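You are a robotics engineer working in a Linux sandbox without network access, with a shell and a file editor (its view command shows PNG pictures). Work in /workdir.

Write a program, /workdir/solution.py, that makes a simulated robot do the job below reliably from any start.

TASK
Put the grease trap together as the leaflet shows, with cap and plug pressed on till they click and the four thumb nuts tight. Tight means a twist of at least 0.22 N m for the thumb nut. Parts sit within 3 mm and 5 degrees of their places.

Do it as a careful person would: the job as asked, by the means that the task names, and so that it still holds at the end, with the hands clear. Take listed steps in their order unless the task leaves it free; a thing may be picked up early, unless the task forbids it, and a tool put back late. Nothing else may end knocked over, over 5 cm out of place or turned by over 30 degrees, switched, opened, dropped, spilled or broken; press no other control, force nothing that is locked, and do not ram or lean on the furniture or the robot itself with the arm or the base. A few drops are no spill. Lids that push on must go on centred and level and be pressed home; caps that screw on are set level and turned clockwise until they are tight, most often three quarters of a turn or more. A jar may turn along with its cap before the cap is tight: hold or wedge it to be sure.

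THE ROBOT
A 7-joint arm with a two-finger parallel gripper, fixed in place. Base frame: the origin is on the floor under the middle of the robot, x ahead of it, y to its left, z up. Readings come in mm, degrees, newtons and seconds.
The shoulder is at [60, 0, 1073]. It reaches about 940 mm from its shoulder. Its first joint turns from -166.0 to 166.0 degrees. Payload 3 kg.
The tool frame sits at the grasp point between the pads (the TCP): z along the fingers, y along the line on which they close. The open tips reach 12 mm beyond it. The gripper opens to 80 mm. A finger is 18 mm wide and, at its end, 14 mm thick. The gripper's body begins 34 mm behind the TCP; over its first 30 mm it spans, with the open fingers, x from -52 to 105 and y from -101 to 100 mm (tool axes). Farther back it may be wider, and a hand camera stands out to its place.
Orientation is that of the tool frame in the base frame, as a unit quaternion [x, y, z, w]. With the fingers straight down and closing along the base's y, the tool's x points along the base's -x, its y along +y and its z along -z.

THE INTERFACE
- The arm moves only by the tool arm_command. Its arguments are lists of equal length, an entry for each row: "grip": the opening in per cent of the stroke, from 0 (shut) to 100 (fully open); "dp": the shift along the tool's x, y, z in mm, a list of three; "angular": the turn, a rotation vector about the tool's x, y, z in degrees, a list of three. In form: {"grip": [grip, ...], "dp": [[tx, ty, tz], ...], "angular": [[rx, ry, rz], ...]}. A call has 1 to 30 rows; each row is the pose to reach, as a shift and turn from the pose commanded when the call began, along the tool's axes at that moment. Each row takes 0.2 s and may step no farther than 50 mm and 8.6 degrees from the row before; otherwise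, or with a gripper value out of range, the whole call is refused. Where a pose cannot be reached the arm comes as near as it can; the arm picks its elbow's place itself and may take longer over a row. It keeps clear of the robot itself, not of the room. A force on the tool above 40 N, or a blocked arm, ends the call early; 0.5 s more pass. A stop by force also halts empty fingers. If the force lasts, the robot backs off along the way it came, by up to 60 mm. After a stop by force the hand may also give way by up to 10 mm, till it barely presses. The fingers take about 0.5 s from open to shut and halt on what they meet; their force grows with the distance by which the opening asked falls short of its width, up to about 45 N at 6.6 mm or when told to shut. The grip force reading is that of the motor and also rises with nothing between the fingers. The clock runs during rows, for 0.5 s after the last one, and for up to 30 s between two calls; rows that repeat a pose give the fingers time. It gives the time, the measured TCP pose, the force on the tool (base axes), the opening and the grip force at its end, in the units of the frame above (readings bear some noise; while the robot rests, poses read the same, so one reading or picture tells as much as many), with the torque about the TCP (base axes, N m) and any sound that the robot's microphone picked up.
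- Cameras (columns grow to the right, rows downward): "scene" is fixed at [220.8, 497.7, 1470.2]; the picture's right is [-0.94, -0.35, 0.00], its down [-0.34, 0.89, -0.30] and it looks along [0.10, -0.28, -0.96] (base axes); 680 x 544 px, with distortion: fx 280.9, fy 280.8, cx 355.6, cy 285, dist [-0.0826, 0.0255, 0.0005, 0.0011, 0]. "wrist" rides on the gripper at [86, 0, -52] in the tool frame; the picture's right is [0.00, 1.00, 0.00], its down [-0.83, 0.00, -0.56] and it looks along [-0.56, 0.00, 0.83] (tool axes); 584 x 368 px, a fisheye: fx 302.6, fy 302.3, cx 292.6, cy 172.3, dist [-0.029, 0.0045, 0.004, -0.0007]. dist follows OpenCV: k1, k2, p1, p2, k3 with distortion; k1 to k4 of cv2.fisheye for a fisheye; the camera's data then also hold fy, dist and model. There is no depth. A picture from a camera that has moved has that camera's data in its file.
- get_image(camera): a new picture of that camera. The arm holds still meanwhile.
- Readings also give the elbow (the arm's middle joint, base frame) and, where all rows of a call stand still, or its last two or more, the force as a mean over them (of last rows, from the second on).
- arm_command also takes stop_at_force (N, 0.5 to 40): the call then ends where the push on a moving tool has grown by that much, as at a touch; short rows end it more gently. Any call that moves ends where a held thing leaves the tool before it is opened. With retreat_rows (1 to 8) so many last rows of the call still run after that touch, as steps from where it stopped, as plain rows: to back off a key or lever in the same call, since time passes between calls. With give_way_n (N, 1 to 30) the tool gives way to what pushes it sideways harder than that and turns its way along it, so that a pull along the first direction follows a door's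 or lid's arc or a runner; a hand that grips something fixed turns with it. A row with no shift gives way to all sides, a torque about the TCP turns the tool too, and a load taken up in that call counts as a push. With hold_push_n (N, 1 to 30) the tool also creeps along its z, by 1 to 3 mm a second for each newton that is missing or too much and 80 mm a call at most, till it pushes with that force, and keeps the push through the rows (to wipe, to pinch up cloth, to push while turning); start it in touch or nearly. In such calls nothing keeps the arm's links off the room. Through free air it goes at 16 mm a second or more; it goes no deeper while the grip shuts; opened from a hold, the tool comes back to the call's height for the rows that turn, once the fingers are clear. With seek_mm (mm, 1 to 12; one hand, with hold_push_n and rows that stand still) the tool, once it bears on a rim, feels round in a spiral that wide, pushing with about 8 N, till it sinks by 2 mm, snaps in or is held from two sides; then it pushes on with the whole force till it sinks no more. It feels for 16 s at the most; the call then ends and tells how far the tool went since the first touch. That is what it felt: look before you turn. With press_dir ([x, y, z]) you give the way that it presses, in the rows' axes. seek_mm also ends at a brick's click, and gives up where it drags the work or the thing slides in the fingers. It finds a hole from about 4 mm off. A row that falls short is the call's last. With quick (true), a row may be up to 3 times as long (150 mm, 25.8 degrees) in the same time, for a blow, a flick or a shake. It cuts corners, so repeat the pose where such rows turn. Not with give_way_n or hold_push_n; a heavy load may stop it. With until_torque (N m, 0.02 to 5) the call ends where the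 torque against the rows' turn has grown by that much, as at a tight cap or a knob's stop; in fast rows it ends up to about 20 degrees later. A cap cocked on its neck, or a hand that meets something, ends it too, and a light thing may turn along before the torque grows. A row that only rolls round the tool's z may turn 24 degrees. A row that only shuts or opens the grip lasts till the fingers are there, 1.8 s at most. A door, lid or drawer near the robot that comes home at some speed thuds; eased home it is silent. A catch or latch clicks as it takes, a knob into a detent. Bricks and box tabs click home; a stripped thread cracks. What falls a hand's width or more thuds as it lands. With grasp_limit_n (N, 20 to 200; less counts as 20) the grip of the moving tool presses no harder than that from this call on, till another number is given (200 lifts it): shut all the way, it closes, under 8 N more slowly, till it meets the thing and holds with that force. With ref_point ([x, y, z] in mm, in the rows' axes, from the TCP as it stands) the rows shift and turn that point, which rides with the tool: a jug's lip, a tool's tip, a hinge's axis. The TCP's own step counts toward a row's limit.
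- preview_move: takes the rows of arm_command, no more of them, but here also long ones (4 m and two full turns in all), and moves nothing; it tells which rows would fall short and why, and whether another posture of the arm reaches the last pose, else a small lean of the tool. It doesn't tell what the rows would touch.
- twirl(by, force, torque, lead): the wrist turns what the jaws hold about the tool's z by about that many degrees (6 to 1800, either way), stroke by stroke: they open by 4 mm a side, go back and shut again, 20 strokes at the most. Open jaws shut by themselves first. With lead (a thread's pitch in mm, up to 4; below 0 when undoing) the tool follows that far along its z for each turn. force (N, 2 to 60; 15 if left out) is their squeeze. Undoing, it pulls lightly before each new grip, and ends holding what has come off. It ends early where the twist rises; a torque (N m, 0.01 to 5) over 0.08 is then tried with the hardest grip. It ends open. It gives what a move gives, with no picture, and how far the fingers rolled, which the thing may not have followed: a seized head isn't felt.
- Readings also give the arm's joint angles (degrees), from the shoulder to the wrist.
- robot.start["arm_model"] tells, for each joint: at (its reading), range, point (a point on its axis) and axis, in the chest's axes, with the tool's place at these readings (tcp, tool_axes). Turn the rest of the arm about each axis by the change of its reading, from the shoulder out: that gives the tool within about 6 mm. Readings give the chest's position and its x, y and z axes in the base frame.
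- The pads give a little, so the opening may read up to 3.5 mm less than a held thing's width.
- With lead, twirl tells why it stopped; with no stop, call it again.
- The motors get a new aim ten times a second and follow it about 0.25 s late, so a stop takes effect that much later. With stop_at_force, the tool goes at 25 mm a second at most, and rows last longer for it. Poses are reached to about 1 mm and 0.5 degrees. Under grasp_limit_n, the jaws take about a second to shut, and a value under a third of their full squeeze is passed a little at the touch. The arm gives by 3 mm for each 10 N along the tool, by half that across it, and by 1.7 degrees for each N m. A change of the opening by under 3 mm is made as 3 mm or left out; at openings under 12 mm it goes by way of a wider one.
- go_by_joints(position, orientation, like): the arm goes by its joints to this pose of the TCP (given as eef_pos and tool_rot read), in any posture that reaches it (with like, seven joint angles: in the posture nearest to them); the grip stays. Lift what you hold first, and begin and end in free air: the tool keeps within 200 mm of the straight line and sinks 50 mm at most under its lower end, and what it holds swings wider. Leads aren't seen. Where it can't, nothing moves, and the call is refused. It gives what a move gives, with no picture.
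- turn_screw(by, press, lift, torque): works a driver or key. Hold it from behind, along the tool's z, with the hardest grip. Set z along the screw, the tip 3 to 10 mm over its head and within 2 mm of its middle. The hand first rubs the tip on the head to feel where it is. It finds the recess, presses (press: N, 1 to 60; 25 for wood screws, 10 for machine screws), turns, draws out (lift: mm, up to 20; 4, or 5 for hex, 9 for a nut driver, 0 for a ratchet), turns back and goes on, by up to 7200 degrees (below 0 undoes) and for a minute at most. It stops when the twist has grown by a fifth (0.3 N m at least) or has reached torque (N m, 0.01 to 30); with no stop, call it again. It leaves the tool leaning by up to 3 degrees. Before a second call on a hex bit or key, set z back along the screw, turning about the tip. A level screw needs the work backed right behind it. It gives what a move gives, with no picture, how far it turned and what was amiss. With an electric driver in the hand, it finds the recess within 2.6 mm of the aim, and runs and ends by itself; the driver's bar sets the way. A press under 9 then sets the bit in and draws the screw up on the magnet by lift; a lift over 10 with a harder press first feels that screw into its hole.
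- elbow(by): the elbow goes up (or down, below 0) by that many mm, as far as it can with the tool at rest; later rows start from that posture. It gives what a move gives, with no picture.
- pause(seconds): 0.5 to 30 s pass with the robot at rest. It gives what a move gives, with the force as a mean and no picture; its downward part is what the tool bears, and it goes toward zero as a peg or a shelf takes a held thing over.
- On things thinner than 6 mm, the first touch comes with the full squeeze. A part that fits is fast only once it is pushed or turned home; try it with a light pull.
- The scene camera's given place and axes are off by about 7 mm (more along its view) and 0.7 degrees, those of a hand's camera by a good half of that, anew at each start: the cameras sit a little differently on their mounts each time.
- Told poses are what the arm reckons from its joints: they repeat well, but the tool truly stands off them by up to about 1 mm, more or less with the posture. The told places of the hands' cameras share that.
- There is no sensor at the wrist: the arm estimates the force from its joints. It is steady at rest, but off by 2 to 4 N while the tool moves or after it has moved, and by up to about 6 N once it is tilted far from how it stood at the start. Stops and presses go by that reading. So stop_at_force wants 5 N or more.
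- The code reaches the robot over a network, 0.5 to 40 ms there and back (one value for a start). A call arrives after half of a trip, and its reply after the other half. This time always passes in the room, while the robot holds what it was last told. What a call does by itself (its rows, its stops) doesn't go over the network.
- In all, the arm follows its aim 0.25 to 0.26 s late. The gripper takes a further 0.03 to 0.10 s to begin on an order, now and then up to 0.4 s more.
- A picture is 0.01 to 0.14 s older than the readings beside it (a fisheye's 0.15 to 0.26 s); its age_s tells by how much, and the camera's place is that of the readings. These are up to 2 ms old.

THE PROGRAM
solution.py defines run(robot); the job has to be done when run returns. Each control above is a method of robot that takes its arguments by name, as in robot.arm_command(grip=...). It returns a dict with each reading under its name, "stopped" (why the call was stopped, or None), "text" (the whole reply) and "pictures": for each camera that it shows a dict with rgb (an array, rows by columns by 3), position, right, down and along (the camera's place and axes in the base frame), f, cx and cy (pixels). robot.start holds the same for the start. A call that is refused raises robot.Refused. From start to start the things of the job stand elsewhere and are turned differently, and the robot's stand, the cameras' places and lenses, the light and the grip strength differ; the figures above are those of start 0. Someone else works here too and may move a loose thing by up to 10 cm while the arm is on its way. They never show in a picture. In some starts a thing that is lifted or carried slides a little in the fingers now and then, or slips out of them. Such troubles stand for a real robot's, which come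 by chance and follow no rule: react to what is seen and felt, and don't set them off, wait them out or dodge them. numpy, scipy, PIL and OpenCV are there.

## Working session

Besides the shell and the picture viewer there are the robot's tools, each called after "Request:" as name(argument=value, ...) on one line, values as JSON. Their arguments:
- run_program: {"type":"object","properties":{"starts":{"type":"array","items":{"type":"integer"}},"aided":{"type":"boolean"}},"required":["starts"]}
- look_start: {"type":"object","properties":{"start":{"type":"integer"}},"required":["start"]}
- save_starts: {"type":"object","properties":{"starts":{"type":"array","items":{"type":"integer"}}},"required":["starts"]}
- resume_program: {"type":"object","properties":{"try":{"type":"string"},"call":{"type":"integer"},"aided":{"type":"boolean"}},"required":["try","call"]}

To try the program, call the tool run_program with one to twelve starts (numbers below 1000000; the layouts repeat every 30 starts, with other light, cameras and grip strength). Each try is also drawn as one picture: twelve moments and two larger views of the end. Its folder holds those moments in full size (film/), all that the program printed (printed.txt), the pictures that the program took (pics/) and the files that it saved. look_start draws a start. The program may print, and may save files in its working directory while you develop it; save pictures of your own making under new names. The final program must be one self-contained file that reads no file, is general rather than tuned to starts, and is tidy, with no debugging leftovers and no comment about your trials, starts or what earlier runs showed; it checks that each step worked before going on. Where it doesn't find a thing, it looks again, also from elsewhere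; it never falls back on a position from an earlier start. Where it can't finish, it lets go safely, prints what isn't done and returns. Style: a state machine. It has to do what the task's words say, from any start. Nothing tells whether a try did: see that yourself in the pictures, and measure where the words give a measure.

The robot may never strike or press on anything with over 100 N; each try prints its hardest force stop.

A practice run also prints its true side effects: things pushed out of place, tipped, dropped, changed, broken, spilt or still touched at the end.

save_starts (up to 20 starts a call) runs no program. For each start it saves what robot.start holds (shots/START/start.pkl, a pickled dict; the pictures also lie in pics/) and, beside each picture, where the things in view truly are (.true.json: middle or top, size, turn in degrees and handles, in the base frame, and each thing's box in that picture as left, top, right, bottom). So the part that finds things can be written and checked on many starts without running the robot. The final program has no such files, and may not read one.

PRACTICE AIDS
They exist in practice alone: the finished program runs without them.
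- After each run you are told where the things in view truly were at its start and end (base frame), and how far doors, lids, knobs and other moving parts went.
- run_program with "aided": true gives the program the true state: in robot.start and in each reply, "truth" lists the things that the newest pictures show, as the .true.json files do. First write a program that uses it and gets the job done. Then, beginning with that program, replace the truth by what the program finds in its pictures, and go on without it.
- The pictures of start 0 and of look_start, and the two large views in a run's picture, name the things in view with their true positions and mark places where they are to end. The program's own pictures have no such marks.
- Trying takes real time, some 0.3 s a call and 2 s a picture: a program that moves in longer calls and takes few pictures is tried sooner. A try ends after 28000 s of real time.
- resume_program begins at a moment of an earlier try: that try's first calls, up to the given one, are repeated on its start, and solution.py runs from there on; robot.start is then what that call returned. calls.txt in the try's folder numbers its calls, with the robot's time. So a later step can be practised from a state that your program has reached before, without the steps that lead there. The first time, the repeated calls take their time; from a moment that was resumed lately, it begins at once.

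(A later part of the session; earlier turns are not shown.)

```bash
cd /workdir; cat src/a_base.py src/b_view.py
```

```text
"""Puts the grease trap together: plates, basket, dip pipe, cap, lid, plug, washers, thumb nuts.

Lengths are in mm and angles in degrees. A pose is a pair (position, axes) in the base frame.
"""
from collections import Counter
from contextlib import suppress
from dataclasses import dataclass, field, replace

import cv2
import numpy as np
from scipy.spatial.transform import Rotation

TABLE = 740.0
UP = np.array([0.0, 0.0, 1.0])

# ---------------------------------------------------------------- geometry


def unit(v):
    v = np.asarray(v, float)
    return v / np.linalg.norm(v, axis=-1, keepdims=True)


def turn(vector):
    return Rotation.from_rotvec(vector, degrees=True).as_matrix()


def rotvec(axes):
    return Rotation.from_matrix(axes).as_rotvec(degrees=True)


def yawed(angle):
    c, s = np.cos(np.radians(angle)), np.sin(np.radians(angle))
    return np.array([[c, -s, 0.0], [s, c, 0.0], [0.0, 0.0, 1.0]])


def bearing(v):
    return float(np.degrees(np.arctan2(v[1], v[0])))


def wrap(angle, low=-180.0, period=360.0):
    return (angle - low) % period + low


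def tilt(pose):
    return float(np.degrees(np.arccos(np.clip(pose[1][2, 2], -1, 1))))


def angle_between(a, b):
    return float(np.degrees(np.arccos(np.clip((np.trace(a[1].T @ b[1]) - 1) / 2, -1, 1))))


def at_height(p, z):
    return np.array([p[0], p[1], z], float)


def apart(p, q):
    return float(np.hypot(p[0] - q[0], p[1] - q[1]))


def compose(a, b):
    return a[0] + a[1] @ b[0], a[1] @ b[1]


def inverse(a):
    return -a[1].T @ a[0], a[1].T


def carry(pose, points):
    """Points given in the frame of a pose, in the frame that the pose is given in."""
    return np.asarray(points, float) @ pose[1].T + pose[0]


def standing(x, y, yaw=0.0, z=TABLE):
    return np.array([x, y, z], float), yawed(yaw)


def shifted(pose, by):
    return pose[0] + by, pose[1]


def spun(pose, angle):
    return pose[0], pose[1] @ yawed(angle)


# ---------------------------------------------------------------- the hand's camera

CAMERA_PLACE = np.array([86.0, 0.0, -52.0])
HUES = {"red": (0, 13), "orange": (22, 11), "yellow": (48, 13), "green": (138, 38), "blue": (219, 22)}


def sample(image, uv):
    flat = np.ascontiguousarray(uv.reshape(-1, uv.shape[-2], 2), np.float32)
    return cv2.remap(image, flat, None, cv2.INTER_CUBIC, borderMode=cv2.BORDER_REPLICATE).reshape(uv.shape[:-1])


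def corners(low, high):
    return np.array([[x, y, z] for x in (low[0], high[0]) for y in (low[1], high[1]) for z in (low[2], high[2])], float)


def balanced(rgb):
    """The picture without its colour cast: most of what it shows is grey. Burnt-out channels follow the others."""
    lit = rgb[(rgb.max(2) > 30) & (rgb.max(2) < 235)]
    even = lit / np.median(lit / lit.mean(1, keepdims=True), axis=0)
    grey = lit[np.ptp(even, axis=1) < 0.22 * even.max(1)].mean(0)
    even = rgb * (grey.mean() / grey)
    return np.where(rgb > 245, np.maximum(even, np.median(even, axis=2, keepdims=True)), even)


class View:
    """A picture of the hand's camera. The mount is that camera's error: a shift and a turn in its own axes."""

    def __init__(self, picture, tool_position, opening, mount):
        self.focal = np.array([picture["f"], picture["fy"]])
        self.centre = np.array([picture["cx"], picture["cy"]])
        self.lens = np.array(picture["dist"], float)
        told = Rotation.from_matrix(np.column_stack([picture["right"], picture["down"], picture["along"]])).as_matrix()
        nominal = Rotation.from_matrix([[0, -0.8271, -0.5621], [1, 0, 0], [0, -0.5621, 0.8271]]).as_matrix()
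        self.tool = np.array(tool_position, float), told @ nominal.T
        self.told = carry(self.tool, CAMERA_PLACE), told
        self.remount(mount)
        rgb = picture["rgb"].astype(np.float32)
        self.rgb = cv2.GaussianBlur(balanced(rgb), (0, 0), 0.7)
        self.signals = {}
        self.clear = np.zeros(rgb.shape[:2], np.uint8)
        self.clear[3:-34, 3:-3] = 1
        self.clear[cv2.dilate((cv2.blur(rgb.max(2), (5, 5)) < 1.5).astype(np.uint8), np.ones((15, 15))) > 0] = 0
        for side in (-1, 1):
            y = side * (opening / 2 + np.array([-1.5, 15.0, 30.0]))
            self.hide(carry(self.tool, np.vstack([corners((-10, y[0], -12), (10, y[1], 13)),
                                                  corners((-12, y[0], -36), (12, y[2], -22))])))

    def remount(self, mount):
        self.eye, self.axes = compose(self.told, (mount[:3], turn(mount[3:])))

    def hide(self, points):
        """Leaves out the part of the picture that a body with these corners covers."""
        spread = (points[:, None] + points[None]).reshape(-1, 3) / 2
        cv2.fillConvexPoly(self.clear, cv2.convexHull(np.round(self.project(spread)).astype(np.int32)), 0)

    def project(self, points):
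        p = (np.asarray(points, float) - self.eye) @ self.axes
        off = np.hypot(p[..., 0], p[..., 1]) + 1e-9
        angle = np.minimum(np.arctan2(off, p[..., 2]), 1.6)
        bent = angle * np.polyval([*self.lens[::-1], 1.0], angle ** 2)
        return p[..., :2] * (bent / off)[..., None] * self.focal + self.centre

    def rays(self, uv):
        p = (np.asarray(uv, float) - self.centre) / self.focal
        bent = np.linalg.norm(p, axis=-1) + 1e-9
        angle = bent
        for _ in range(6):
            angle = bent / np.polyval([*self.lens[::-1], 1.0], angle ** 2)
        return np.concatenate([p * (np.sin(angle) / bent)[..., None], np.cos(angle)[..., None]], -1) @ self.axes.T

    def on_level(self, uv, z):
        ray = self.rays(uv)
        return self.eye + ray * ((z - self.eye[2]) / np.minimum(ray[..., 2], -1e-3))[..., None]

    def shows(self, uv):
        u, v = np.round(uv[..., 0]).astype(int), np.round(uv[..., 1]).astype(int)
        rows, columns = self.clear.shape
        return self.clear[np.clip(v, 0, rows - 1), np.clip(u, 0, columns - 1)] > 0

    def signal(self, name):
        """'light' and 'dark' are brightness, 'black' is the nuts' bluish dark, a colour is its strength,
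        and 'is ' with a colour goes from 0 to 1."""
        if name not in self.signals:
            if name in ("light", "dark"):
                image = self.rgb.mean(2) * (1 if name == "light" else -1)
            elif name == "black":
                bluish = np.clip(cv2.GaussianBlur(self.rgb[..., 2] - self.rgb[..., 0], (0, 0), 0.8), -8, 8)
                image = -80 * np.log(np.maximum(self.rgb.mean(2) - 2.5 * bluish, 0) + 10)
            else:
                hue, strength = cv2.split(cv2.cvtColor(self.rgb, cv2.COLOR_RGB2HSV))[0], np.ptp(self.rgb, axis=2)
                middle, width = HUES[name.split()[-1]]
                near = np.clip(1.5 * (1.4 - np.abs(wrap(hue - middle)) / width), 0, 1)
                pure = np.clip((strength / (self.rgb.max(2) + 15) - 0.22) / 0.16, 0, 1)
                image = near * (pure if name.startswith("is ") else strength)
            self.signals[name] = image.astype(np.float32)
        return self.signals[name]

    def read(self, name, points):
        """The signal at these points; NaN where the picture doesn't show them."""
        uv = self.project(points)
        return np.where(self.shows(uv), sample(self.signal(name), uv), np.nan)


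# ---------------------------------------------------------------- fitting outlines to pictures


class Edge:
    """Points on an edge of a model, with its direction and the way that leads out of the body.

    The kind says what the signal does there: 'falls' outwards, 'jumps' either way, or has a 'ridge' 3 mm wide.
    """

    def __init__(self, points, along, outward, signal, kind="falls", weight=1.0):
        self.points = np.asarray(points, float).reshape(-1, 3)
        self.along = np.broadcast_to(along, self.points.shape)
        self.outward = np.broadcast_to(outward, self.points.shape)
        self.signal, self.kind, self.weight = signal, kind, weight


def line_edge(a, b, outward, signal, kind="falls", weight=1.0, spacing=5.0):
    a, b = np.array(a, float), np.array(b, float)
    count = max(3, int(np.linalg.norm(b - a) / spacing))
    share = (np.arange(count)[:, None] + 0.5) / count
    return Edge(a + (b - a) * share, unit(b - a), outward, signal, kind, weight)


def frame_edges(centre, half_x, half_y, signal, kind="falls", weight=1.0, margin=2.0, spacing=5.0):
    """The four sides of a level rectangle."""
    edges = []
    for out, run in (([half_x, 0, 0], [0, half_y - margin, 0]), ([0, half_y, 0], [half_x - margin, 0, 0])):
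        for side in (-1, 1):
            middle = np.add(centre, np.multiply(out, side))
            edges.append(line_edge(middle - run, middle + run, unit(out) * side, signal, kind, weight, spacing))
    return edges


def arc_edge(centre, radius, signal, kind="falls", weight=1.0, middle=0.0, span=360.0, count=36, hole=False):
    angle = np.radians(middle + span * ((np.arange(count) + 0.5) / count - 0.5))
    out = np.column_stack([np.cos(angle), np.sin(angle), 0 * angle])
    return Edge(np.add(centre, out * radius), np.cross(UP, out), -out if hole else out, signal, kind, weight)


def block_edges(eye, low, high, signal, weight=1.0, spacing=4.0):
    """The outline of a block as it is seen from the eye, less its foot."""
    faces = [(axis, side) for axis in range(3) for side in (0, 1)]
    bounds = np.array([low, high], float)
    seen = {(axis, side): (eye[axis] - bounds[side, axis]) * (2 * side - 1) > 0 for axis, side in faces}
    edges = []
    for first in faces:
        for second in faces:
            if first[0] != second[0] and seen[first] and not seen[second] and (2, 0) not in (first, second):
                ends = bounds.copy()
                outward = np.zeros(3)
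                for axis, side in (first, second):
                    ends[:, axis] = bounds[side, axis]
                    outward[axis] = 2 * side - 1
                inset = 0.08 * (ends[1] - ends[0])
                edges.append(line_edge(ends[0] + inset, ends[1] - inset, outward, signal, "falls", weight, spacing))
    return edges


@dataclass
class Drum:
    """A stretch of a turned part: its heights, its radius, the signal that shows it, and its lobes."""
    low: float
    top: float
    radius: float
    signal: str
    lobes: int = 0
    depth: float = 0.0

    def size(self, angle):
        return self.radius - self.depth * (1 - np.cos(self.lobes * angle)) / 2

    def contains(self, points):
        x, y, z = np.moveaxis(points, -1, 0)
        return (z > self.low) & (z < self.top) & (np.hypot(x, y) < self.size(np.arctan2(y, x)))

    def outline(self, eye):
        """Points where its surface turns away from the eye, with the edge's direction and the way out."""
        angle = np.linspace(0, 2 * np.pi, 8 * self.lobes or 2 * int(self.radius), endpoint=False)[:, None] + 0.05
        out = np.hstack([np.cos(angle), np.sin(angle), 0 * angle])
        slope = self.depth * self.lobes * np.sin(self.lobes * angle) / 2
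        along = unit(np.cross(UP, out) * self.size(angle) - out * slope)
        rim, normal = out * self.size(angle), np.cross(along, UP)
        facing = ((eye - rim) * normal).sum(1)
        parts = [np.stack([rim + UP * z, along, normal + UP * way])[:, (facing > 0) != ((eye[2] - z) * way > 0)]
                 for z, way in ((self.low, -1), (self.top, 1))]
        neighbours = np.array([np.roll(facing, 1), np.roll(facing, -1)])
        flanks = ((neighbours * facing < 0) & (np.abs(facing) <= np.abs(neighbours))).any(0)
        heights = np.linspace(self.low + 2, self.top - 2, min(int((self.top - self.low) / 3.5), 11))
        parts += [np.stack([rim + UP * z, 0 * rim + UP, normal])[:, flanks] for z in heights]
        return np.concatenate(parts, axis=1)


def turned_edges(eye, drums, kind="falls"):
    """The outline of a turned part from any side, less what the part itself hides."""
    edges = []
    for drum in drums:
        points, along, outward = drum.outline(eye)
        ray = unit(points - eye)
        depths = np.arange(-36.0, 36.0, 2.0)
        beside = points + 0.6 * unit(outward - ray * (outward * ray).sum(1)[:, None])
        probes = beside[:, None] + ray[:, None] * depths[:, None]
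        hidden = [other.contains(probes) & ((depths < 0) | (other.signal == drum.signal)) for other in drums]
        free = ~np.any(hidden, axis=(0, 2))
        edges += [Edge(points[free], along[free], outward[free], drum.signal, kind)] if free.any() else []
    return edges


def trace(view, pose, edge, reach):
    """Looks across an edge by so many pixels: where it was seen, the normal there, and how clearly."""
    points = carry(pose, edge.points)
    uv = view.project(points)
    along = unit(view.project(points + 0.5 * edge.along @ pose[1].T) - uv + 1e-9)
    normal = along[:, ::-1] * [1, -1]
    outward = ((view.project(points + 0.5 * edge.outward @ pose[1].T) - uv) * normal).sum(1) * 2
    normal *= np.where(outward < 0, -1, 1)[:, None]
    offsets = np.arange(-reach, reach + 0.01, 0.25 if reach < 5 else 0.5)
    image = view.signal(edge.signal)

    def profile(shift):
        return sample(image, uv[:, None] + normal[:, None] * (offsets + shift)[..., None])

    if edge.kind == "ridge":
        side = np.clip(2.0 * np.abs(outward), 2.0, 7.0)[:, None]
        inside, outside = profile(-side), profile(side)
        top = (profile(-0.2 * side) + profile(0.2 * side)) / 2
        response = np.minimum(top - inside, top - outside) + 0.1 * (top - inside)
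    else:
        response = profile(-1.0) - profile(1.0)
        response = np.abs(response) if edge.kind == "jumps" else response
    best = (response * (1 - 0.4 * (offsets / reach) ** 2)).argmax(1).clip(1, len(offsets) - 2)
    rows = np.arange(len(uv))
    for _ in range(2):
        best = (best + np.argmax([response[rows, best + k] for k in (-1, 0, 1)], axis=0) - 1).clip(1, len(offsets) - 2)
    before, peak, after = (response[rows, best + k] for k in (-1, 0, 1))
    bend = np.minimum(before - 2 * peak + after, -1e-6)
    offset = offsets[best] + np.clip(0.5 * (before - after) / bend, -1, 1) * (offsets[1] - offsets[0])
    found = uv + normal * offset[:, None]
    shown = view.shows(uv) & view.shows(uv + 3 * normal) & view.shows(uv - 3 * normal)
    clarity = np.clip((peak - 2.0) / 8.0, 0, 1) * (peak >= np.maximum(before, after)) * shown
    return found, normal, clarity, shown


class Fit:
    """Moves a model until its edges lie on those of the pictures.

    model(eye) gives the edges that show from a place; freedom gives, for shifts along the axes of a frame (the model's,
    unless another is given) and turns about them, how far off the guess may be (0 holds it). With a mount, the
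    camera's error is found as well.
    """

    def __init__(self, views, model, guess, freedom, reaches=(8, 5, 3, 2), mount=None, frame=None):
        self.views, self.model, self.guess, self.mount = views, model, guess, mount
        self.frame = frame or guess
        spread = np.array([*freedom, *([0] * 6 if mount is None else [3, 3, 6, 0.5, 0.5, 0.5])], float)
        self.free = np.flatnonzero(spread)
        self.spread = spread[self.free]
        self.change = np.zeros(12)
        self.pose = self.apply(self.change)
        for reach in reaches:
            self.match(reach)
            self.solve(max(0.5, reach / 4))
        self.match(2.5)
        close = np.abs(self.misses(self.change)) < 1.2
        self.shown = float(self.visible.mean())
        self.support = float((self.clarity * close).sum() / max((self.weights * self.visible).sum(), 1e-6))

    def apply(self, change):
        if self.mount is not None:
            for view in self.views:
                view.remount(self.mount + change[6:])
        pivot, axes = self.frame
        return compose((pivot + axes @ change[:3], turn(axes @ change[3:6])), shifted(self.guess, -pivot))

    def match(self, reach):
        self.matches, columns = [], []
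        for view in self.views:
            edges = self.model(carry(inverse(self.pose), view.eye))
            traces = [trace(view, self.pose, edge, reach) for edge in edges]
            found, normal, clarity, shown = (np.concatenate(part) for part in zip(*traces))
            weights = np.concatenate([np.full(len(edge.points), edge.weight) for edge in edges])
            self.matches.append((view, np.vstack([edge.points for edge in edges]), found, normal))
            columns.append((clarity * weights, weights, shown))
        self.clarity, self.weights, self.visible = (np.concatenate(part) for part in zip(*columns))

    def misses(self, change):
        pose = self.apply(change)
        return np.concatenate([((view.project(carry(pose, points)) - found) * normal).sum(1)
                               for view, points, found, normal in self.matches])

    def solve(self, scale):
        miss = self.misses(self.change)
        slopes = np.column_stack([(self.misses(self.change + 0.01 * np.eye(12)[k]) - miss) * 100 for k in self.free])
        step = np.zeros(len(self.free))
        for width in (3 * scale, 2 * scale, scale, scale, scale):
            weight = self.clarity / (1 + ((miss + slopes @ step) / width) ** 2) ** 2
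            step = -np.linalg.solve((slopes.T * weight) @ slopes + np.diag(self.spread ** -2.0),
                                    (slopes.T * weight) @ miss + self.change[self.free] / self.spread ** 2)
        self.change[self.free] += step
        self.pose = self.apply(self.change)

    def support_in(self, view):
        return Fit([view], self.model, self.pose, [0.01] * 6, ()).support
```

```bash
cd /workdir; cat src/f_job.py | sed -n 1,330p
```

```text
# ---------------------------------------------------------------- the job

AWKWARD = 8.0                # a washer that would cost more to take is towed to a better place first


class Stuck(Exception):
    """The job can't be taken any further."""


def viewpoints(point, height, back):
    """Poses from which the hand's camera has a point in view, each from another side."""
    poses = []
    for spin in (0, 90, -60, 45, 135, -30, 180):
        ahead = yawed(azimuth(point) + spin)[:, 0]
        pose = drawn_in((at_height(point - back * ahead, height), hand_axes(bearing(ahead))), WRIST_FAR - 10)
        if in_reach(pose) and apart(pose[0], SHOULDER) > 280 and (point - pose[0]) @ ahead > back - 40:
            poses.append(pose)
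    return poses or [from_polar([azimuth(point), 300, height, 180, 0, 0])]


class Job:
    """A state machine: each state is a method that does its share and returns the next state."""

    def __init__(self, robot):
        self.robot, self.arm, self.bench = robot, Arm(robot), Bench()
        self.mount = np.zeros(6)
        self.steps = []              # what is still to do
        self.tries = Counter()
        self.views = []              # the pictures in which the trap, and later the part at hand, was measured
        self.grasp = None
        self.held = None             # the part's pose in the tool's frame, while it is in the hand
        self.yaws = None             # the held part's turns about its seat

    def run(self):
        state = self.survey
        try:
            while state:
                state = self.advance(state)
        except (Stuck, self.robot.Refused) as trouble:
            self.give_up(trouble)

    def advance(self, state):
        try:
            return state()
        except Slipped:
            return self.lost

    @property
    def step(self):
        return self.steps[0]

    @property
    def kind(self):
        return self.steps[0].kind

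    def attempt(self, what, limit):
        """Counts the attempts at something within the present step, up to a limit."""
        key = what, *self.steps[:1]
        self.tries[key] += 1
        if self.tries[key] > limit:
            raise Stuck(f"{limit} attempts to {what} have failed")
        return self.tries[key]

    # ---- moving and looking

    def safe_height(self):
        return OVER_ALL + max(15.0, np.linalg.norm(self.held[0]) if self.held else 0.0)

    def travel(self, pose, exactly=True):
        """Goes to a pose, passing over all that stands on the bench."""
        for extra in (0, 0, 50):
            stopped = self.arm.travel(pose, self.safe_height() + extra)
            if (stopped or not self.held) and self.arm.straighten(self.safe_height() + 55):
                stopped = self.arm.travel(pose, self.safe_height() + extra)
            if not stopped or (stopped == SHORT and not exactly):
                return
        raise Stuck("the arm's way is blocked")

    def look(self):
        picture = self.robot.get_image(camera="wrist")["pictures"]["wrist"]
        return View(picture, self.arm.pose[0], self.arm.opening, self.mount)

    def look_at(self, point, variant=0, height=1040.0, back=70.0):
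        poses = viewpoints(point, max(height, self.safe_height()), back)
        poses = [pose for pose in poses if not self.bench.hides(carry(pose, CAMERA_PLACE), point)] or poses
        self.travel(poses[variant % len(poses)], exactly=False)
        return self.hide_held(self.look())

    def hide_held(self, view):
        if self.held:
            view.hide(carry(compose(view.tool, self.held), corners(*self.kind.extent + [[-3], [3]])))
        return view

    def track_trap(self, view):
        """Corrects the trap's pose from a picture; False if that doesn't show it where it was."""
        edges, rise = (rim_edges, 0.0) if self.bench.wanted(LID) else (lid_edges, LID_Z)
        fit = Fit([view], edges, shifted(self.bench.trap, UP * rise), (2, 2, 0, 0, 0, 0.7), (5, 3, 2))
        if fit.support > 0.6 and fit.shown > 0.12:
            self.bench.trap = shifted(fit.pose, -UP * rise)
            return True
        return False

    def locate_trap(self):
        """Looks at the trap from above, and follows it if it has been moved."""
        for variant in range(6):
            old = self.bench.trap
            view = self.look_at(old[0], variant, 1060.0 + 40 * (variant > 0))
            kind, z = (TRAP, TABLE) if self.bench.wanted(LID) else (LID, TABLE + LID_Z)
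            for (place, axes), score in sightings(kind, view, z, 0.0 if self.steps else 6.0):
                if score > 0.6 and apart(place, old[0]) < 170:
                    self.bench.trap = standing(*place[:2], wrap(bearing(axes[:, 0]), bearing(old[1][:, 0]) - 90, 180))
                    if not self.steps:
                        return
                    break
            if self.track_trap(view) and apart(self.bench.trap[0], old[0]) < 5:
                return
        raise Stuck("the trap isn't to be seen")

    def measure(self, thing):
        """Looks at a loose thing from two sides; False if it isn't there."""
        self.views = [self.look_at(thing.middle, 2 * thing.visits + side) for side in (0, 1)]
        for view in self.views:
            self.bench.note(view)
        return thing.confirm(self.views, thing.kind in self.bench.astray) and thing in self.bench.things

    def measure_held(self, view):
        """Corrects the part's pose in the hand from a picture; False if it has slid too far to tell."""
        expected = compose(view.tool, self.held)
        if self.kind in (CAP, PLUG, WASHER, NUT):
            edges = hub_edges if self.kind is NUT else self.kind.edges
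            fit = Fit([view], edges, expected, (3, 1, 0, 0, 0, 0), (8, 5, 2.5))
            return fit.support > 0.35 and -1.2 < fit.change[0] < 3.2 and abs(fit.change[1]) < 2.5
        freedom = (4, 4, 4, 3, 3, 3) if self.kind is LID or self.grasp.roll else (4, 1, 4, 1, 4, 1)
        for tip, sag in [(t, s) for s in (0, 6) for t in (0, 4, -4, 9, -9)]:
            guess = compose(view.tool, compose((np.array([0.0, 0.0, sag]), turn([0, tip, 0])), self.held))
            fit = Fit([view], self.kind.edges, guess, freedom, (10, 6, 4, 2.5))
            if fit.support > 0.68:
                self.held = compose(inverse(view.tool), fit.pose)
                return True
        return False

    def shows_seated(self, view, step):
        target = step.target(self.bench.trap)
        fit = fit_part(step.kind, [view], target, 1.0, 3.0)
        play = 5.0 if step.kind in PLATES else 3.5
        return fit.support > 0.48 and np.linalg.norm(fit.pose[0] - target[0]) < play

    def in_place(self, step):
        """Whether a picture from one of several sides shows a step's part on its seat; a plate not just edge-on."""
        for variant in (2, 3, 1, 0) if step.kind in PLATES else (0, 1, 2):
            target = step.target(self.bench.trap)
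            view = self.look_at(target[0], variant, 1010.0, 30.0)
            edge_on = step.kind in PLATES and abs(carry(inverse(target), view.eye)[1]) < 35
            if step.kind is not LID and not self.track_trap(view):
                self.locate_trap()
            elif not edge_on and self.shows_seated(view, step):
                return True
        return False

    def over_seat(self):
        return compose(self.arm.pose, self.held)[0][2] - TABLE - self.step.seat[2]

    def let_go(self):
        if self.held:
            self.bench.last_foot = compose(self.arm.pose, self.held)[0]
        self.arm.least_opening, self.held, self.yaws = 0.0, None, None
        self.arm.send([self.arm.pose])
        self.arm.grip(self.kind.width + JAW_PLAY)

    def rise(self, by):
        self.arm.line(drawn_in(shifted(self.arm.aim, UP * by)), 10)

    def withdraw(self, grasp):
        self.arm.along([pose for pose in grasp.way_out() if pose[0][2] > self.arm.aim[0][2]] or [self.arm.aim], 20)

    # ---- states: getting to know the bench

    def survey(self):
        """Looks round for the trap's rim, from farther out if the near views leave a doubt."""
        least = 0.85 - 0.1 * self.attempt("find the trap", 3)
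        self.views, seen = [], []
        for angle, radius in [(a, 370) for a in (100, 70, 40, 10, -20)] + [(a, 560) for a in (-10, 20, 50, 80)]:
            self.travel(from_polar([angle, radius, 1080, 0, 0, 0]), exactly=False)
            self.views.append(self.look())
            seen += sightings(TRAP, self.views[-1], TABLE, 6.0)
            pose, score = max(seen, key=lambda sighting: sighting[1], default=(None, 0.0))
            if len(self.views) >= 5 and score > least:
                self.bench.trap = standing(*pose[0][:2], bearing(pose[1][:, 0]))
                return self.calibrate
        return self.survey

    def calibrate(self):
        """Finds the camera's error and the trap's pose together, from views all round the empty trap."""
        self.attempt("measure the trap", 4)
        centre, views = self.bench.trap[0], []
        for spin, back, height in ((90, 60, 1060), (-90, 60, 1060), (0, 60, 1060), (0, 0, 965)):
            ahead = yawed(azimuth(centre) + spin)[:, 0]
            pose = at_height(centre - back * ahead, height), hand_axes(bearing(ahead))
            self.travel(drawn_in(pose, WRIST_FAR - 4), exactly=False)
            views.append(self.look())
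        rough = Fit(views, rim_edges, self.bench.trap, (9, 9, 0, 0, 0, 3), (14, 9, 6, 4, 3), np.zeros(6))
        ends = [spun(rough.pose, angle) for angle in (0, 180)]
        socket = ring(20.7, [SOCKET[2]], SOCKET)
        blue = [np.mean([np.nan_to_num(view.read("is blue", carry(end, socket)[None])) for view in views])
                for end in ends]
        fit = Fit(views, empty_trap_edges, ends[np.argmax(blue)], (9, 9, 0, 0, 0, 3), (10, 6, 4, 3, 2), np.zeros(6))
        if np.ptp(blue) < 0.15 or min(map(fit.support_in, views)) < 0.5:
            with suppress(Stuck):
                self.locate_trap()
                return self.calibrate
            return self.survey
        self.mount, self.bench.trap = fit.change[6:], fit.pose
        for view in self.views + views[:3]:
            view.remount(self.mount)
            self.bench.note(view)
        self.steps = leaflet(self.bench.trap)
        return self.find

    def search(self):
        """Looks over the bench, place by place, till a new part of the wanted kind shows, upright or not."""
        bench, variant = self.bench, self.attempt("search for it", 3) - 1
        bench.astray.add(self.kind)
        places = [from_polar([azimuth(bench.trap[0]) + angle, radius, TABLE, 0, 0, 0])[0]
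                  for radius in (400, 620, 800) for angle in (-50, -25, 0, 22, 44)]
        places += list(carry(bench.trap, [(0, 0, LID_Z), (210, 0, 0), (-210, 0, 0), (0, 160, 0), (0, -160, 0)]))
        while places:
            places.sort(key=lambda place: apart(place, self.arm.pose[0]))
            bench.note(self.look_at(places.pop(0), variant))
            if any(thing.belief > SURE and not thing.visits for thing in bench.ranked(self.kind)):
                return self.find
        for thing in bench.things:
            thing.visits = 0
        return self.find

    def gather(self):
        """While the pipe is still loose: has it tow out any washer that lies too far behind the trap for the hand."""
        bench = self.bench
        if self.attempt("gather the washers", 4) == 1:
            for side in (-100, 100):
                bench.note(self.look_at(bench.trap[0] + yawed(azimuth(bench.trap[0])) @ [180, side, 0]))
        for washer in bench.found(WASHER) if self.tries["gather the washers", self.step] < 4 else []:
            far = apart(washer.middle, SHOULDER) > 760
            if far and self.measure(washer) and awkwardness(bench, washer) > AWKWARD:
                seat = carry(inverse(bench.trap), washer.pose[0] + 3 * UP)
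                self.steps.insert(0, Step(PIPE, tuple(seat), tows=washer))
                break
        return self.bring if self.held else self.find

    # ---- states: fetching a part

    def find(self):
        """Picks one of the wanted parts, those on the lid first and fallen ones last, and plans how to take it."""
        fresh = [thing for thing in self.bench.ranked(self.kind) if thing.visits < 4]
        things = [thing for thing in fresh[:self.bench.wanted(self.kind)] if thing.belief > SURE]
        if not things and (not fresh or self.attempt("follow a faint sighting", 18) % 6 == 1):
            return self.search
        self.attempt("find it", 30)
        things = [t for t in things if t.level >= ON_LID] or [t for t in things if not t.fallen] or things or fresh[:1]
        choice = plan_grasp(self.step, self.bench, things) if len(things) > 1 else None
        thing = choice.thing if choice else things[0]
        self.grasp = plan_grasp(self.step, self.bench, [thing]) if self.measure(thing) else None
        return self.approach if self.grasp else self.find

    def approach(self):
        """Goes down to just over the part, and looks whether it is still there."""
        thing, way = self.grasp.thing, self.grasp.way_out(HOVER)
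        self.arm.gap = self.kind.width + JAW_PLAY
        self.travel(way[-1], exactly=False)
        if self.arm.along(way[::-1], 12, stop_at_force=12):
            return self.back_off
        view, play = self.look(), float(tilt(thing.pose) > 0.1)
        views = [view] + (self.views if self.kind in PLATES else [])
        fit = fit_part(self.kind, views, thing.pose, 5.0, 2 * play, 5 * play)
        if fit.support_in(view) < 0.5 or apart(fit.pose[0], thing.pose[0]) > 7:
            return self.back_off
        thing.pose = fit.pose
        return self.take

    def take(self):
        arm, grasp, kind = self.arm, self.grasp, self.kind
        way, skew = grasp.way_out(0.0, HOVER), np.sin(np.radians(grasp.roll))
        if arm.along(way[::-1], 4, stop_at_force=10):
            return self.back_off
        arm.grip(0.0)
        askew = abs(skew) + (0.0 if grasp.thing.fallen else np.sin(np.radians(tilt(grasp.thing.pose))))
        if not max(kind.width - 5, kind.width / 2) < arm.opening < kind.width + 2.5 + 25 * askew:
            self.let_go()
            return self.back_off
        arm.least_opening, arm.sounds = kind.width / 2, ""
        place, axes = grasp.held()
        self.held = place - (arm.pose[0] - way[0][0]) @ way[0][1] * [1, 0, 1], axes
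        self.bench.taken(grasp.thing)
        # Jaws that lean sideways tilt a plate; the hand yields by as much, so that its stand stays where it is.
        give = -kind.hold * skew * (kind in PLATES) * at_height(way[0][1][:, 1], 0.0)
        way, rest = ([drawn_in(shifted(pose, give)) for pose in part] for part in (way, grasp.way_out(HOVER)))
        if arm.along(way, 5, stop_at_force=25) not in (None, SHORT):
            return self.leave
        stopped = arm.along(rest, 25)
        return self.set_down if grasp.aside or stopped not in (None, SHORT) else self.bring

    def leave(self):
        """The part doesn't come free: lowers it again, and lets go."""
        self.arm.line(self.grasp.pose(), 3, stop_at_force=10)
        self.let_go()
        self.attempt("lift it", 3)
        self.bench.things.append(self.grasp.thing)
        return self.back_off

    def back_off(self):
        self.grasp.thing.failed.append(self.grasp.pose())
        self.bench.astray.add(self.kind)
        self.withdraw(self.grasp)
        return self.find if self.bench.possible(self.grasp.thing) else self.retake

    def set_down(self):
        """Stands the part on the bench, to take it afresh."""
        self.stand_on_bench()
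        self.attempt("get a good hold of it", 8)
        self.locate_trap()
        return self.find

    def lower(self, plan):
        """Lowers the held part as planned till it touches; False if the arm doesn't get there."""
        arm, kind = self.arm, self.kind
        if kind.period:
            way = [compose(pose, compose(plan.held(), inverse(self.held))) for pose in plan.way_out()]
        else:
            lowest = carry(compose(plan.pose(), self.held), kind.body)[:, 2].min()
            way = [shifted(pose, UP * (plan.thing.level - lowest)) for pose in plan.way_out()]
```

```bash
cd /workdir; cat src/f_job.py | sed -n 330,640p
```

```text
            way = [shifted(pose, UP * (plan.thing.level - lowest)) for pose in plan.way_out()]
        way = [drawn_in(pose) for pose in way]
        if arm.aim[0][2] > way[-1][0][2] - 5 or apart(arm.aim[0], way[0][0]) > 100:
            self.travel(way[-1], exactly=False)
        way = [pose for pose in way[::-1] if pose[0][2] <= arm.aim[0][2] + 1] or [arm.aim]
        stopped = (arm.along(way[:-2] or [arm.aim], 12, stop_at_force=10)
                   or arm.along(way[-2:] + [shifted(way[-1], -UP * 4)], 3, stop_at_force=7))
        return stopped != SHORT or arm.pose[0][2] < way[-1][0][2] + 8

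    def stand_on_bench(self):
        for _ in range(4):
            kind, plan = self.kind, plan_set_down(self.bench, self.grasp)
            plan.thing.failed.append(plan.pose())
            if self.lower(plan):
                middle = middle_of(kind, compose(self.arm.pose, self.held))
                self.let_go()
                pose = plan.thing.pose if kind.period else standing(*middle[:2], z=plan.thing.level)
                self.bench.things.append(Thing(kind, pose, 1.5))
                return self.withdraw(plan)
        raise Stuck("there is no place to put it down")

    def lost(self):
        """The part has slipped out of the fingers: it may have fallen onto its seat, or onto the bench."""
        where = self.arm.pose[0]
        self.let_go()
        self.attempt("keep hold of it", 5)
        self.step.thread = None
        self.bench.astray.add(self.kind)
        if apart(where, self.grasp.thing.pose[0]) < 90:
            self.withdraw(self.grasp)
        self.bench.note(self.look_at(at_height(where, TABLE), height=1080.0))
        if apart(where, self.step.target(self.bench.trap)[0]) > (190 if self.kind.period else 70):
            return self.find
        return self.retake if self.step.early or self.step.tows else self.check

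    def retake(self):
        """Takes hold again of a part that sits askew or short of its place; if it isn't there, it has fallen off."""
        count, step, bench = self.attempt("fit it", 4), self.step, self.bench
        if step.kind is not LID:
            with suppress(Stuck):
                self.locate_trap()
        target = step.target(bench.trap)
        self.views = [self.look_at(target[0], side, 1040.0, 30.0) for side in (0, 1)]
        fit = best_of(seat_fits(step.kind, self.views, target, np.arange(0, step.hover, 11)))
        bench.astray.add(step.kind)
        for view in self.views:
            bench.note(view)
        if fit.support < 0.55:
            return self.find
        bench.things.append(Thing(step.kind, fit.pose, 1.5))
        self.grasp = plan_grasp(step, bench, bench.things[-1:])
        if self.grasp and step.kind.lobes and count == 2:    # only on the bench does it show whether it is upside down
            self.grasp.aside = True
        return self.approach if self.grasp else self.find

    # ---- states: fitting a part

    def hand(self, over, spin=0.0):
        return hand_at(self.step, self.bench.trap, self.held, self.yaws[0] + spin, over)

    def can_place(self):
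        cost, self.yaws = plan_placing(self.step, self.bench, self.held, None if self.yaws is None else self.yaws[0])
        return cost < 100

    def bring(self):
        """Holds the part over its seat, and looks at how it sits in the hand and where the trap is."""
        if not self.can_place():
            return self.set_down
        self.travel(drawn_in(self.hand(self.step.hover)))
        view = self.look()
        may_retake = self.kind not in PLATES and self.tries["get a good hold of it", self.step] < 4
        if not self.measure_held(view) and may_retake:
            return self.set_down
        if self.kind is not LID and not self.step.tows and not self.track_trap(self.hide_held(view)):
            self.locate_trap()
        if self.kind is NUT and not (self.shows_seated(view, self.washer_step()) or self.in_place(self.washer_step())):
            return self.step_back
        if not self.can_place():
            return self.set_down
        hover = drawn_in(self.hand(self.step.hover))
        if apart(hover[0], self.arm.aim[0]) > 12 or angle_between(hover, self.arm.aim) > 8:
            self.travel(hover)
        self.arm.line(hover, 4)
        return self.tow if self.step.tows else self.insert

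    def washer_step(self):
        return next(step for step in self.bench.done if step.kind is WASHER and step.seat[:2] == self.step.seat[:2])

    def step_back(self):
        """The washer has left the nut's stud: puts the nut down, to fit the washer again first."""
        self.stand_on_bench()
        self.attempt("keep its washer on the stud", 3)
        self.steps.insert(0, self.washer_step())
        self.bench.done.remove(self.step)
        return self.retake

    def tow(self):
        """Feels the pipe down over the washer, and draws that along."""
        arm, washer, start = self.arm, self.step.tows, self.hand(0.0)
        route = plan_towing(self.bench, washer, start, self.held)
        arm.line(shifted(start, UP * 14), 12, stop_at_force=10)
        for offset in [0 * UP] + [yawed(angle + 18 * r)[:, 0] * r for r in (1.8, 3.4) for angle in range(0, 360, 60)]:
            arm.along([shifted(start, offset + UP * 11), shifted(start, offset - UP)], 2, stop_at_force=6)
            if self.over_seat() < 2.5:
                arm.along([shifted(pose, offset) for pose in route], 8, stop_at_force=12)
                washer.pose = standing(*compose(arm.pose, self.held)[0][:2])
                break
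            arm.line(shifted(arm.aim, UP * 5), 3)
        self.rise(30)
        self.steps.pop(0)
        self.yaws = None
        return self.gather

    def seated(self):
        """Whether the held part is down; a plate that has slid in the fingers gets there sooner than expected."""
        play = 22.0 if self.kind in PLATES else {NUT: 1.6, CAP: 3.0, PLUG: 3.0}.get(self.kind, 5.0)
        return self.over_seat() < self.step.early + play

    def push_down(self, force):
        if not self.seated():
            self.arm.line(shifted(self.arm.aim, UP * (self.step.early - 4 - self.over_seat())), 3, stop_at_force=force)

    def caught_on_rim(self):
        return self.kind in PLATES and self.over_seat() > 112

    def funnel(self):
        """A plate that has pivoted in the fingers goes in aslant; as it is turned back, the walls set it straight."""
        hover, low = self.step.hover, self.over_seat() - 6
        slant = min((35.0, -35.0), key=lambda angle: strain(self.hand(low, angle)))

        def aslant(share, over):
            return drawn_in(shifted(self.hand(over, slant * share), 8 * share * self.bench.trap[1][:, 0]))

        self.arm.along([aslant(0, hover), aslant(1, hover)], 10)
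        if self.arm.along([aslant(1, low)], 2.5, stop_at_force=7) in (None, SHORT):
            way = map(aslant, np.linspace(1, 0, 24), np.linspace(low, max(low + 2, 138), 24))
            self.arm.along(list(way), 4, until_torque=0.9)

    def insert(self):
        step, arm = self.step, self.arm
        arm.along([self.hand(step.hover - 10), self.hand(step.early - 4)], 3, stop_at_force=8)
        if self.caught_on_rim():
            self.funnel()
        self.push_down(8)
        if not self.seated() and not self.caught_on_rim():
            arm.send([arm.aim] * 5, hold_push_n=8, seek_mm=4, press_dir=(-UP @ arm.aim[1]).tolist())
            self.push_down(6)
        if self.kind in PLATES and not self.seated() and not self.caught_on_rim():
            arm.grip(self.kind.width + JAW_PLAY)    # a plate that is askew in its guides comes straight when let go
            arm.grip(0.0)
            self.push_down(8)
        if self.kind is NUT:
            return self.screw if 4.5 < self.over_seat() < 11.5 else self.draw_out
        if not self.seated():
            return self.draw_out
        return self.settle if self.kind is WASHER else self.release

    def settle(self):
        """Feels for the ten corners of a washer's rim; turns one to 45 degrees on the lid, where it lies firmly."""
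        arm, washer = self.arm, shifted(compose(self.arm.pose, self.held), UP * 0.5)
        angles, widths = np.array([13.5, 4.5, -4.5, -13.5]), []

        def swing(angle):
            return arm.line(drawn_in(compose(spun(washer, angle), inverse(self.held))), stop_at_force=12)

        swing(0.0)
        for angle in angles:
            arm.grip(WASHER.width + JAW_PLAY)
            if swing(angle):
                return self.release
            arm.grip(0.0)
            widths.append(arm.opening)
        phase = np.angle((widths - np.mean(widths)) @ np.exp(10j * np.radians(angles)), deg=True)
        corner = bearing(washer[1][:, 1] @ self.bench.trap[1]) + phase / 10
        swing(angles[-1] + wrap(45 - corner, 0, 18))
        return self.release

    def draw_out(self):
        self.rise(self.step.hover - self.over_seat())
        count = self.attempt("seat it", 6)
        if self.kind is LID or (self.kind not in PLATES and count % 2 == 0):
            return self.set_down
        self.locate_trap()
        return self.bring

    def release(self):
        self.let_go()
        self.rise(30)
        return self.press if self.kind in PRESSED else self.check

    def press(self):
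        """Pushes the part home with the finger tips, harder each time; a cap or a plug has to click."""
        arm, gap = self.arm, 14.0 if self.kind is PIPE else 0.0
        home = plan_press(self.step, self.bench, gap)
        above = drawn_in(shifted(home, UP * (self.step.early + 10)))
        pushes = (lambda: arm.along([shifted(home, -UP * 14)], 1.2, stop_at_force=30),
                  lambda: arm.send([arm.aim] * 15, hold_push_n=30),
                  lambda: arm.send([shifted(home, -UP * 18)] * 2))
        arm.gap = gap
        self.travel(above)
        for push in pushes:
            arm.along([shifted(home, UP * (self.step.early + 3))], 4, stop_at_force=10)
            push()
            down = arm.pose[0][2] - home[0][2] < 2.5
            arm.line(above, 8)
            if down and (self.kind is PIPE or "snap" in arm.sounds or "click" in arm.sounds):
                return self.check
        return self.retake

    def check(self):
        """Looks whether the part is in its place. Each nut that goes on calls for a second round over all of them."""
        step, bench = self.step, self.bench
        if not self.in_place(step):
            self.attempt("see it in its place", 8)
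            return self.check if step.thread else self.retake
        self.steps.pop(0)
        bench.done.append(step)
        if step.thread:
            step.thread.offset = np.clip(step.thread.foot - step.target(bench.trap)[0], -2.5, 2.5)
            self.steps += [other for other in bench.done if other.thread and other not in self.steps]
        return self.go_on

    def go_on(self):
        for thing in self.bench.things:
            thing.visits = 0
        if not self.steps:
            return self.finish
        if self.step.thread:
            return self.tighten
        return self.gather if self.kind is PIPE else self.find

    # ---- states: the nuts

    def screw(self):
        """Runs the nut down its stud, and turns it tight."""
        step, (place, axes) = self.step, self.step.target(self.bench.trap)
        step.thread, step.grasp = Thread(self.arm, self.held, bearing(axes[:, 0]) + self.yaws, place[2]), self.grasp
        return self.release if step.thread.run_down() and step.thread.turn_tight() else self.unscrew

    def grip_nut(self):
        """Takes hold again of a nut on its stud; False if it isn't to be seen there, or the jaws don't get round it."""
        arm, nut = self.arm, self.step.thread
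        self.attempt("turn it", 12)
        if not self.in_place(self.step):
            return False
        arm.gap = NUT.width + JAW_PLAY
        nut.foot, nut.angle = at_height(self.step.target(self.bench.trap)[0] + nut.offset, nut.foot[2]), nut.first
        self.travel(drawn_in(shifted(nut.hand(nut.first), UP * 30)))
        if not arm.line(nut.hand(nut.first), 4, stop_at_force=10):
            arm.grip(0.0)
        return abs(arm.opening - NUT.width) < 5

    def tighten(self):
        """The second round: later nuts may have drawn the lid down from under the earlier ones."""
        tight = self.grip_nut() and self.step.thread.turn_tight()
        self.let_go()
        self.rise(30)
        return self.inspect if tight else self.tighten

    def inspect(self):
        """Looks under a tight nut from three sides: a washer that has been thrown up hides the foot of its hub."""
        for variant in range(3):
            view = self.look_at(self.step.target(self.bench.trap)[0], variant, 980.0, 80.0)
            self.track_trap(view)
            fit = Fit([view], hub_edges, self.step.target(self.bench.trap), (1.5, 1.5, 1, 0, 0, 0), (4, 2.5))
            if fit.shown > 0.8 and fit.support < 0.58:
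                self.attempt("get its washer to lie under it", 3)
                return self.unscrew
        self.steps.pop(0)
        return self.go_on

    def unscrew(self):
        """Takes a nut off its stud again, so that it can be set on afresh."""
        step, nut = self.step, self.step.thread
        if not self.held and not self.grip_nut():
            self.let_go()
            self.rise(30)
            return self.unscrew
        if not nut.undo():
            self.let_go()
            raise Stuck("a nut doesn't come off its stud")
        self.held, self.grasp, self.arm.least_opening, step.thread = nut.held, step.grasp, NUT.width / 2, None
        self.bench.done = [other for other in self.bench.done if other is not step]
        return self.draw_out

    # ---- states: the end

    def finish(self):
        self.clear_hand()
        print("The grease trap is together.")

    def clear_hand(self):
        self.rise(max(1080 - self.arm.aim[0][2], 0.0))

    def give_up(self, trouble):
        with suppress(Stuck, Slipped, self.robot.Refused):
            if self.held:
                self.stand_on_bench()
        self.arm.grip(min(self.arm.opening + JAW_PLAY, STROKE))
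        self.clear_hand()
        left = [("tighten and check the " if step.thread else "fit the ") + step.kind.name
                for step in self.steps if not step.tows]
        print(f"Not finished: {trouble}. Still to do: {', '.join(left) or 'everything'}.")


def run(robot):
    Job(robot).run()
```

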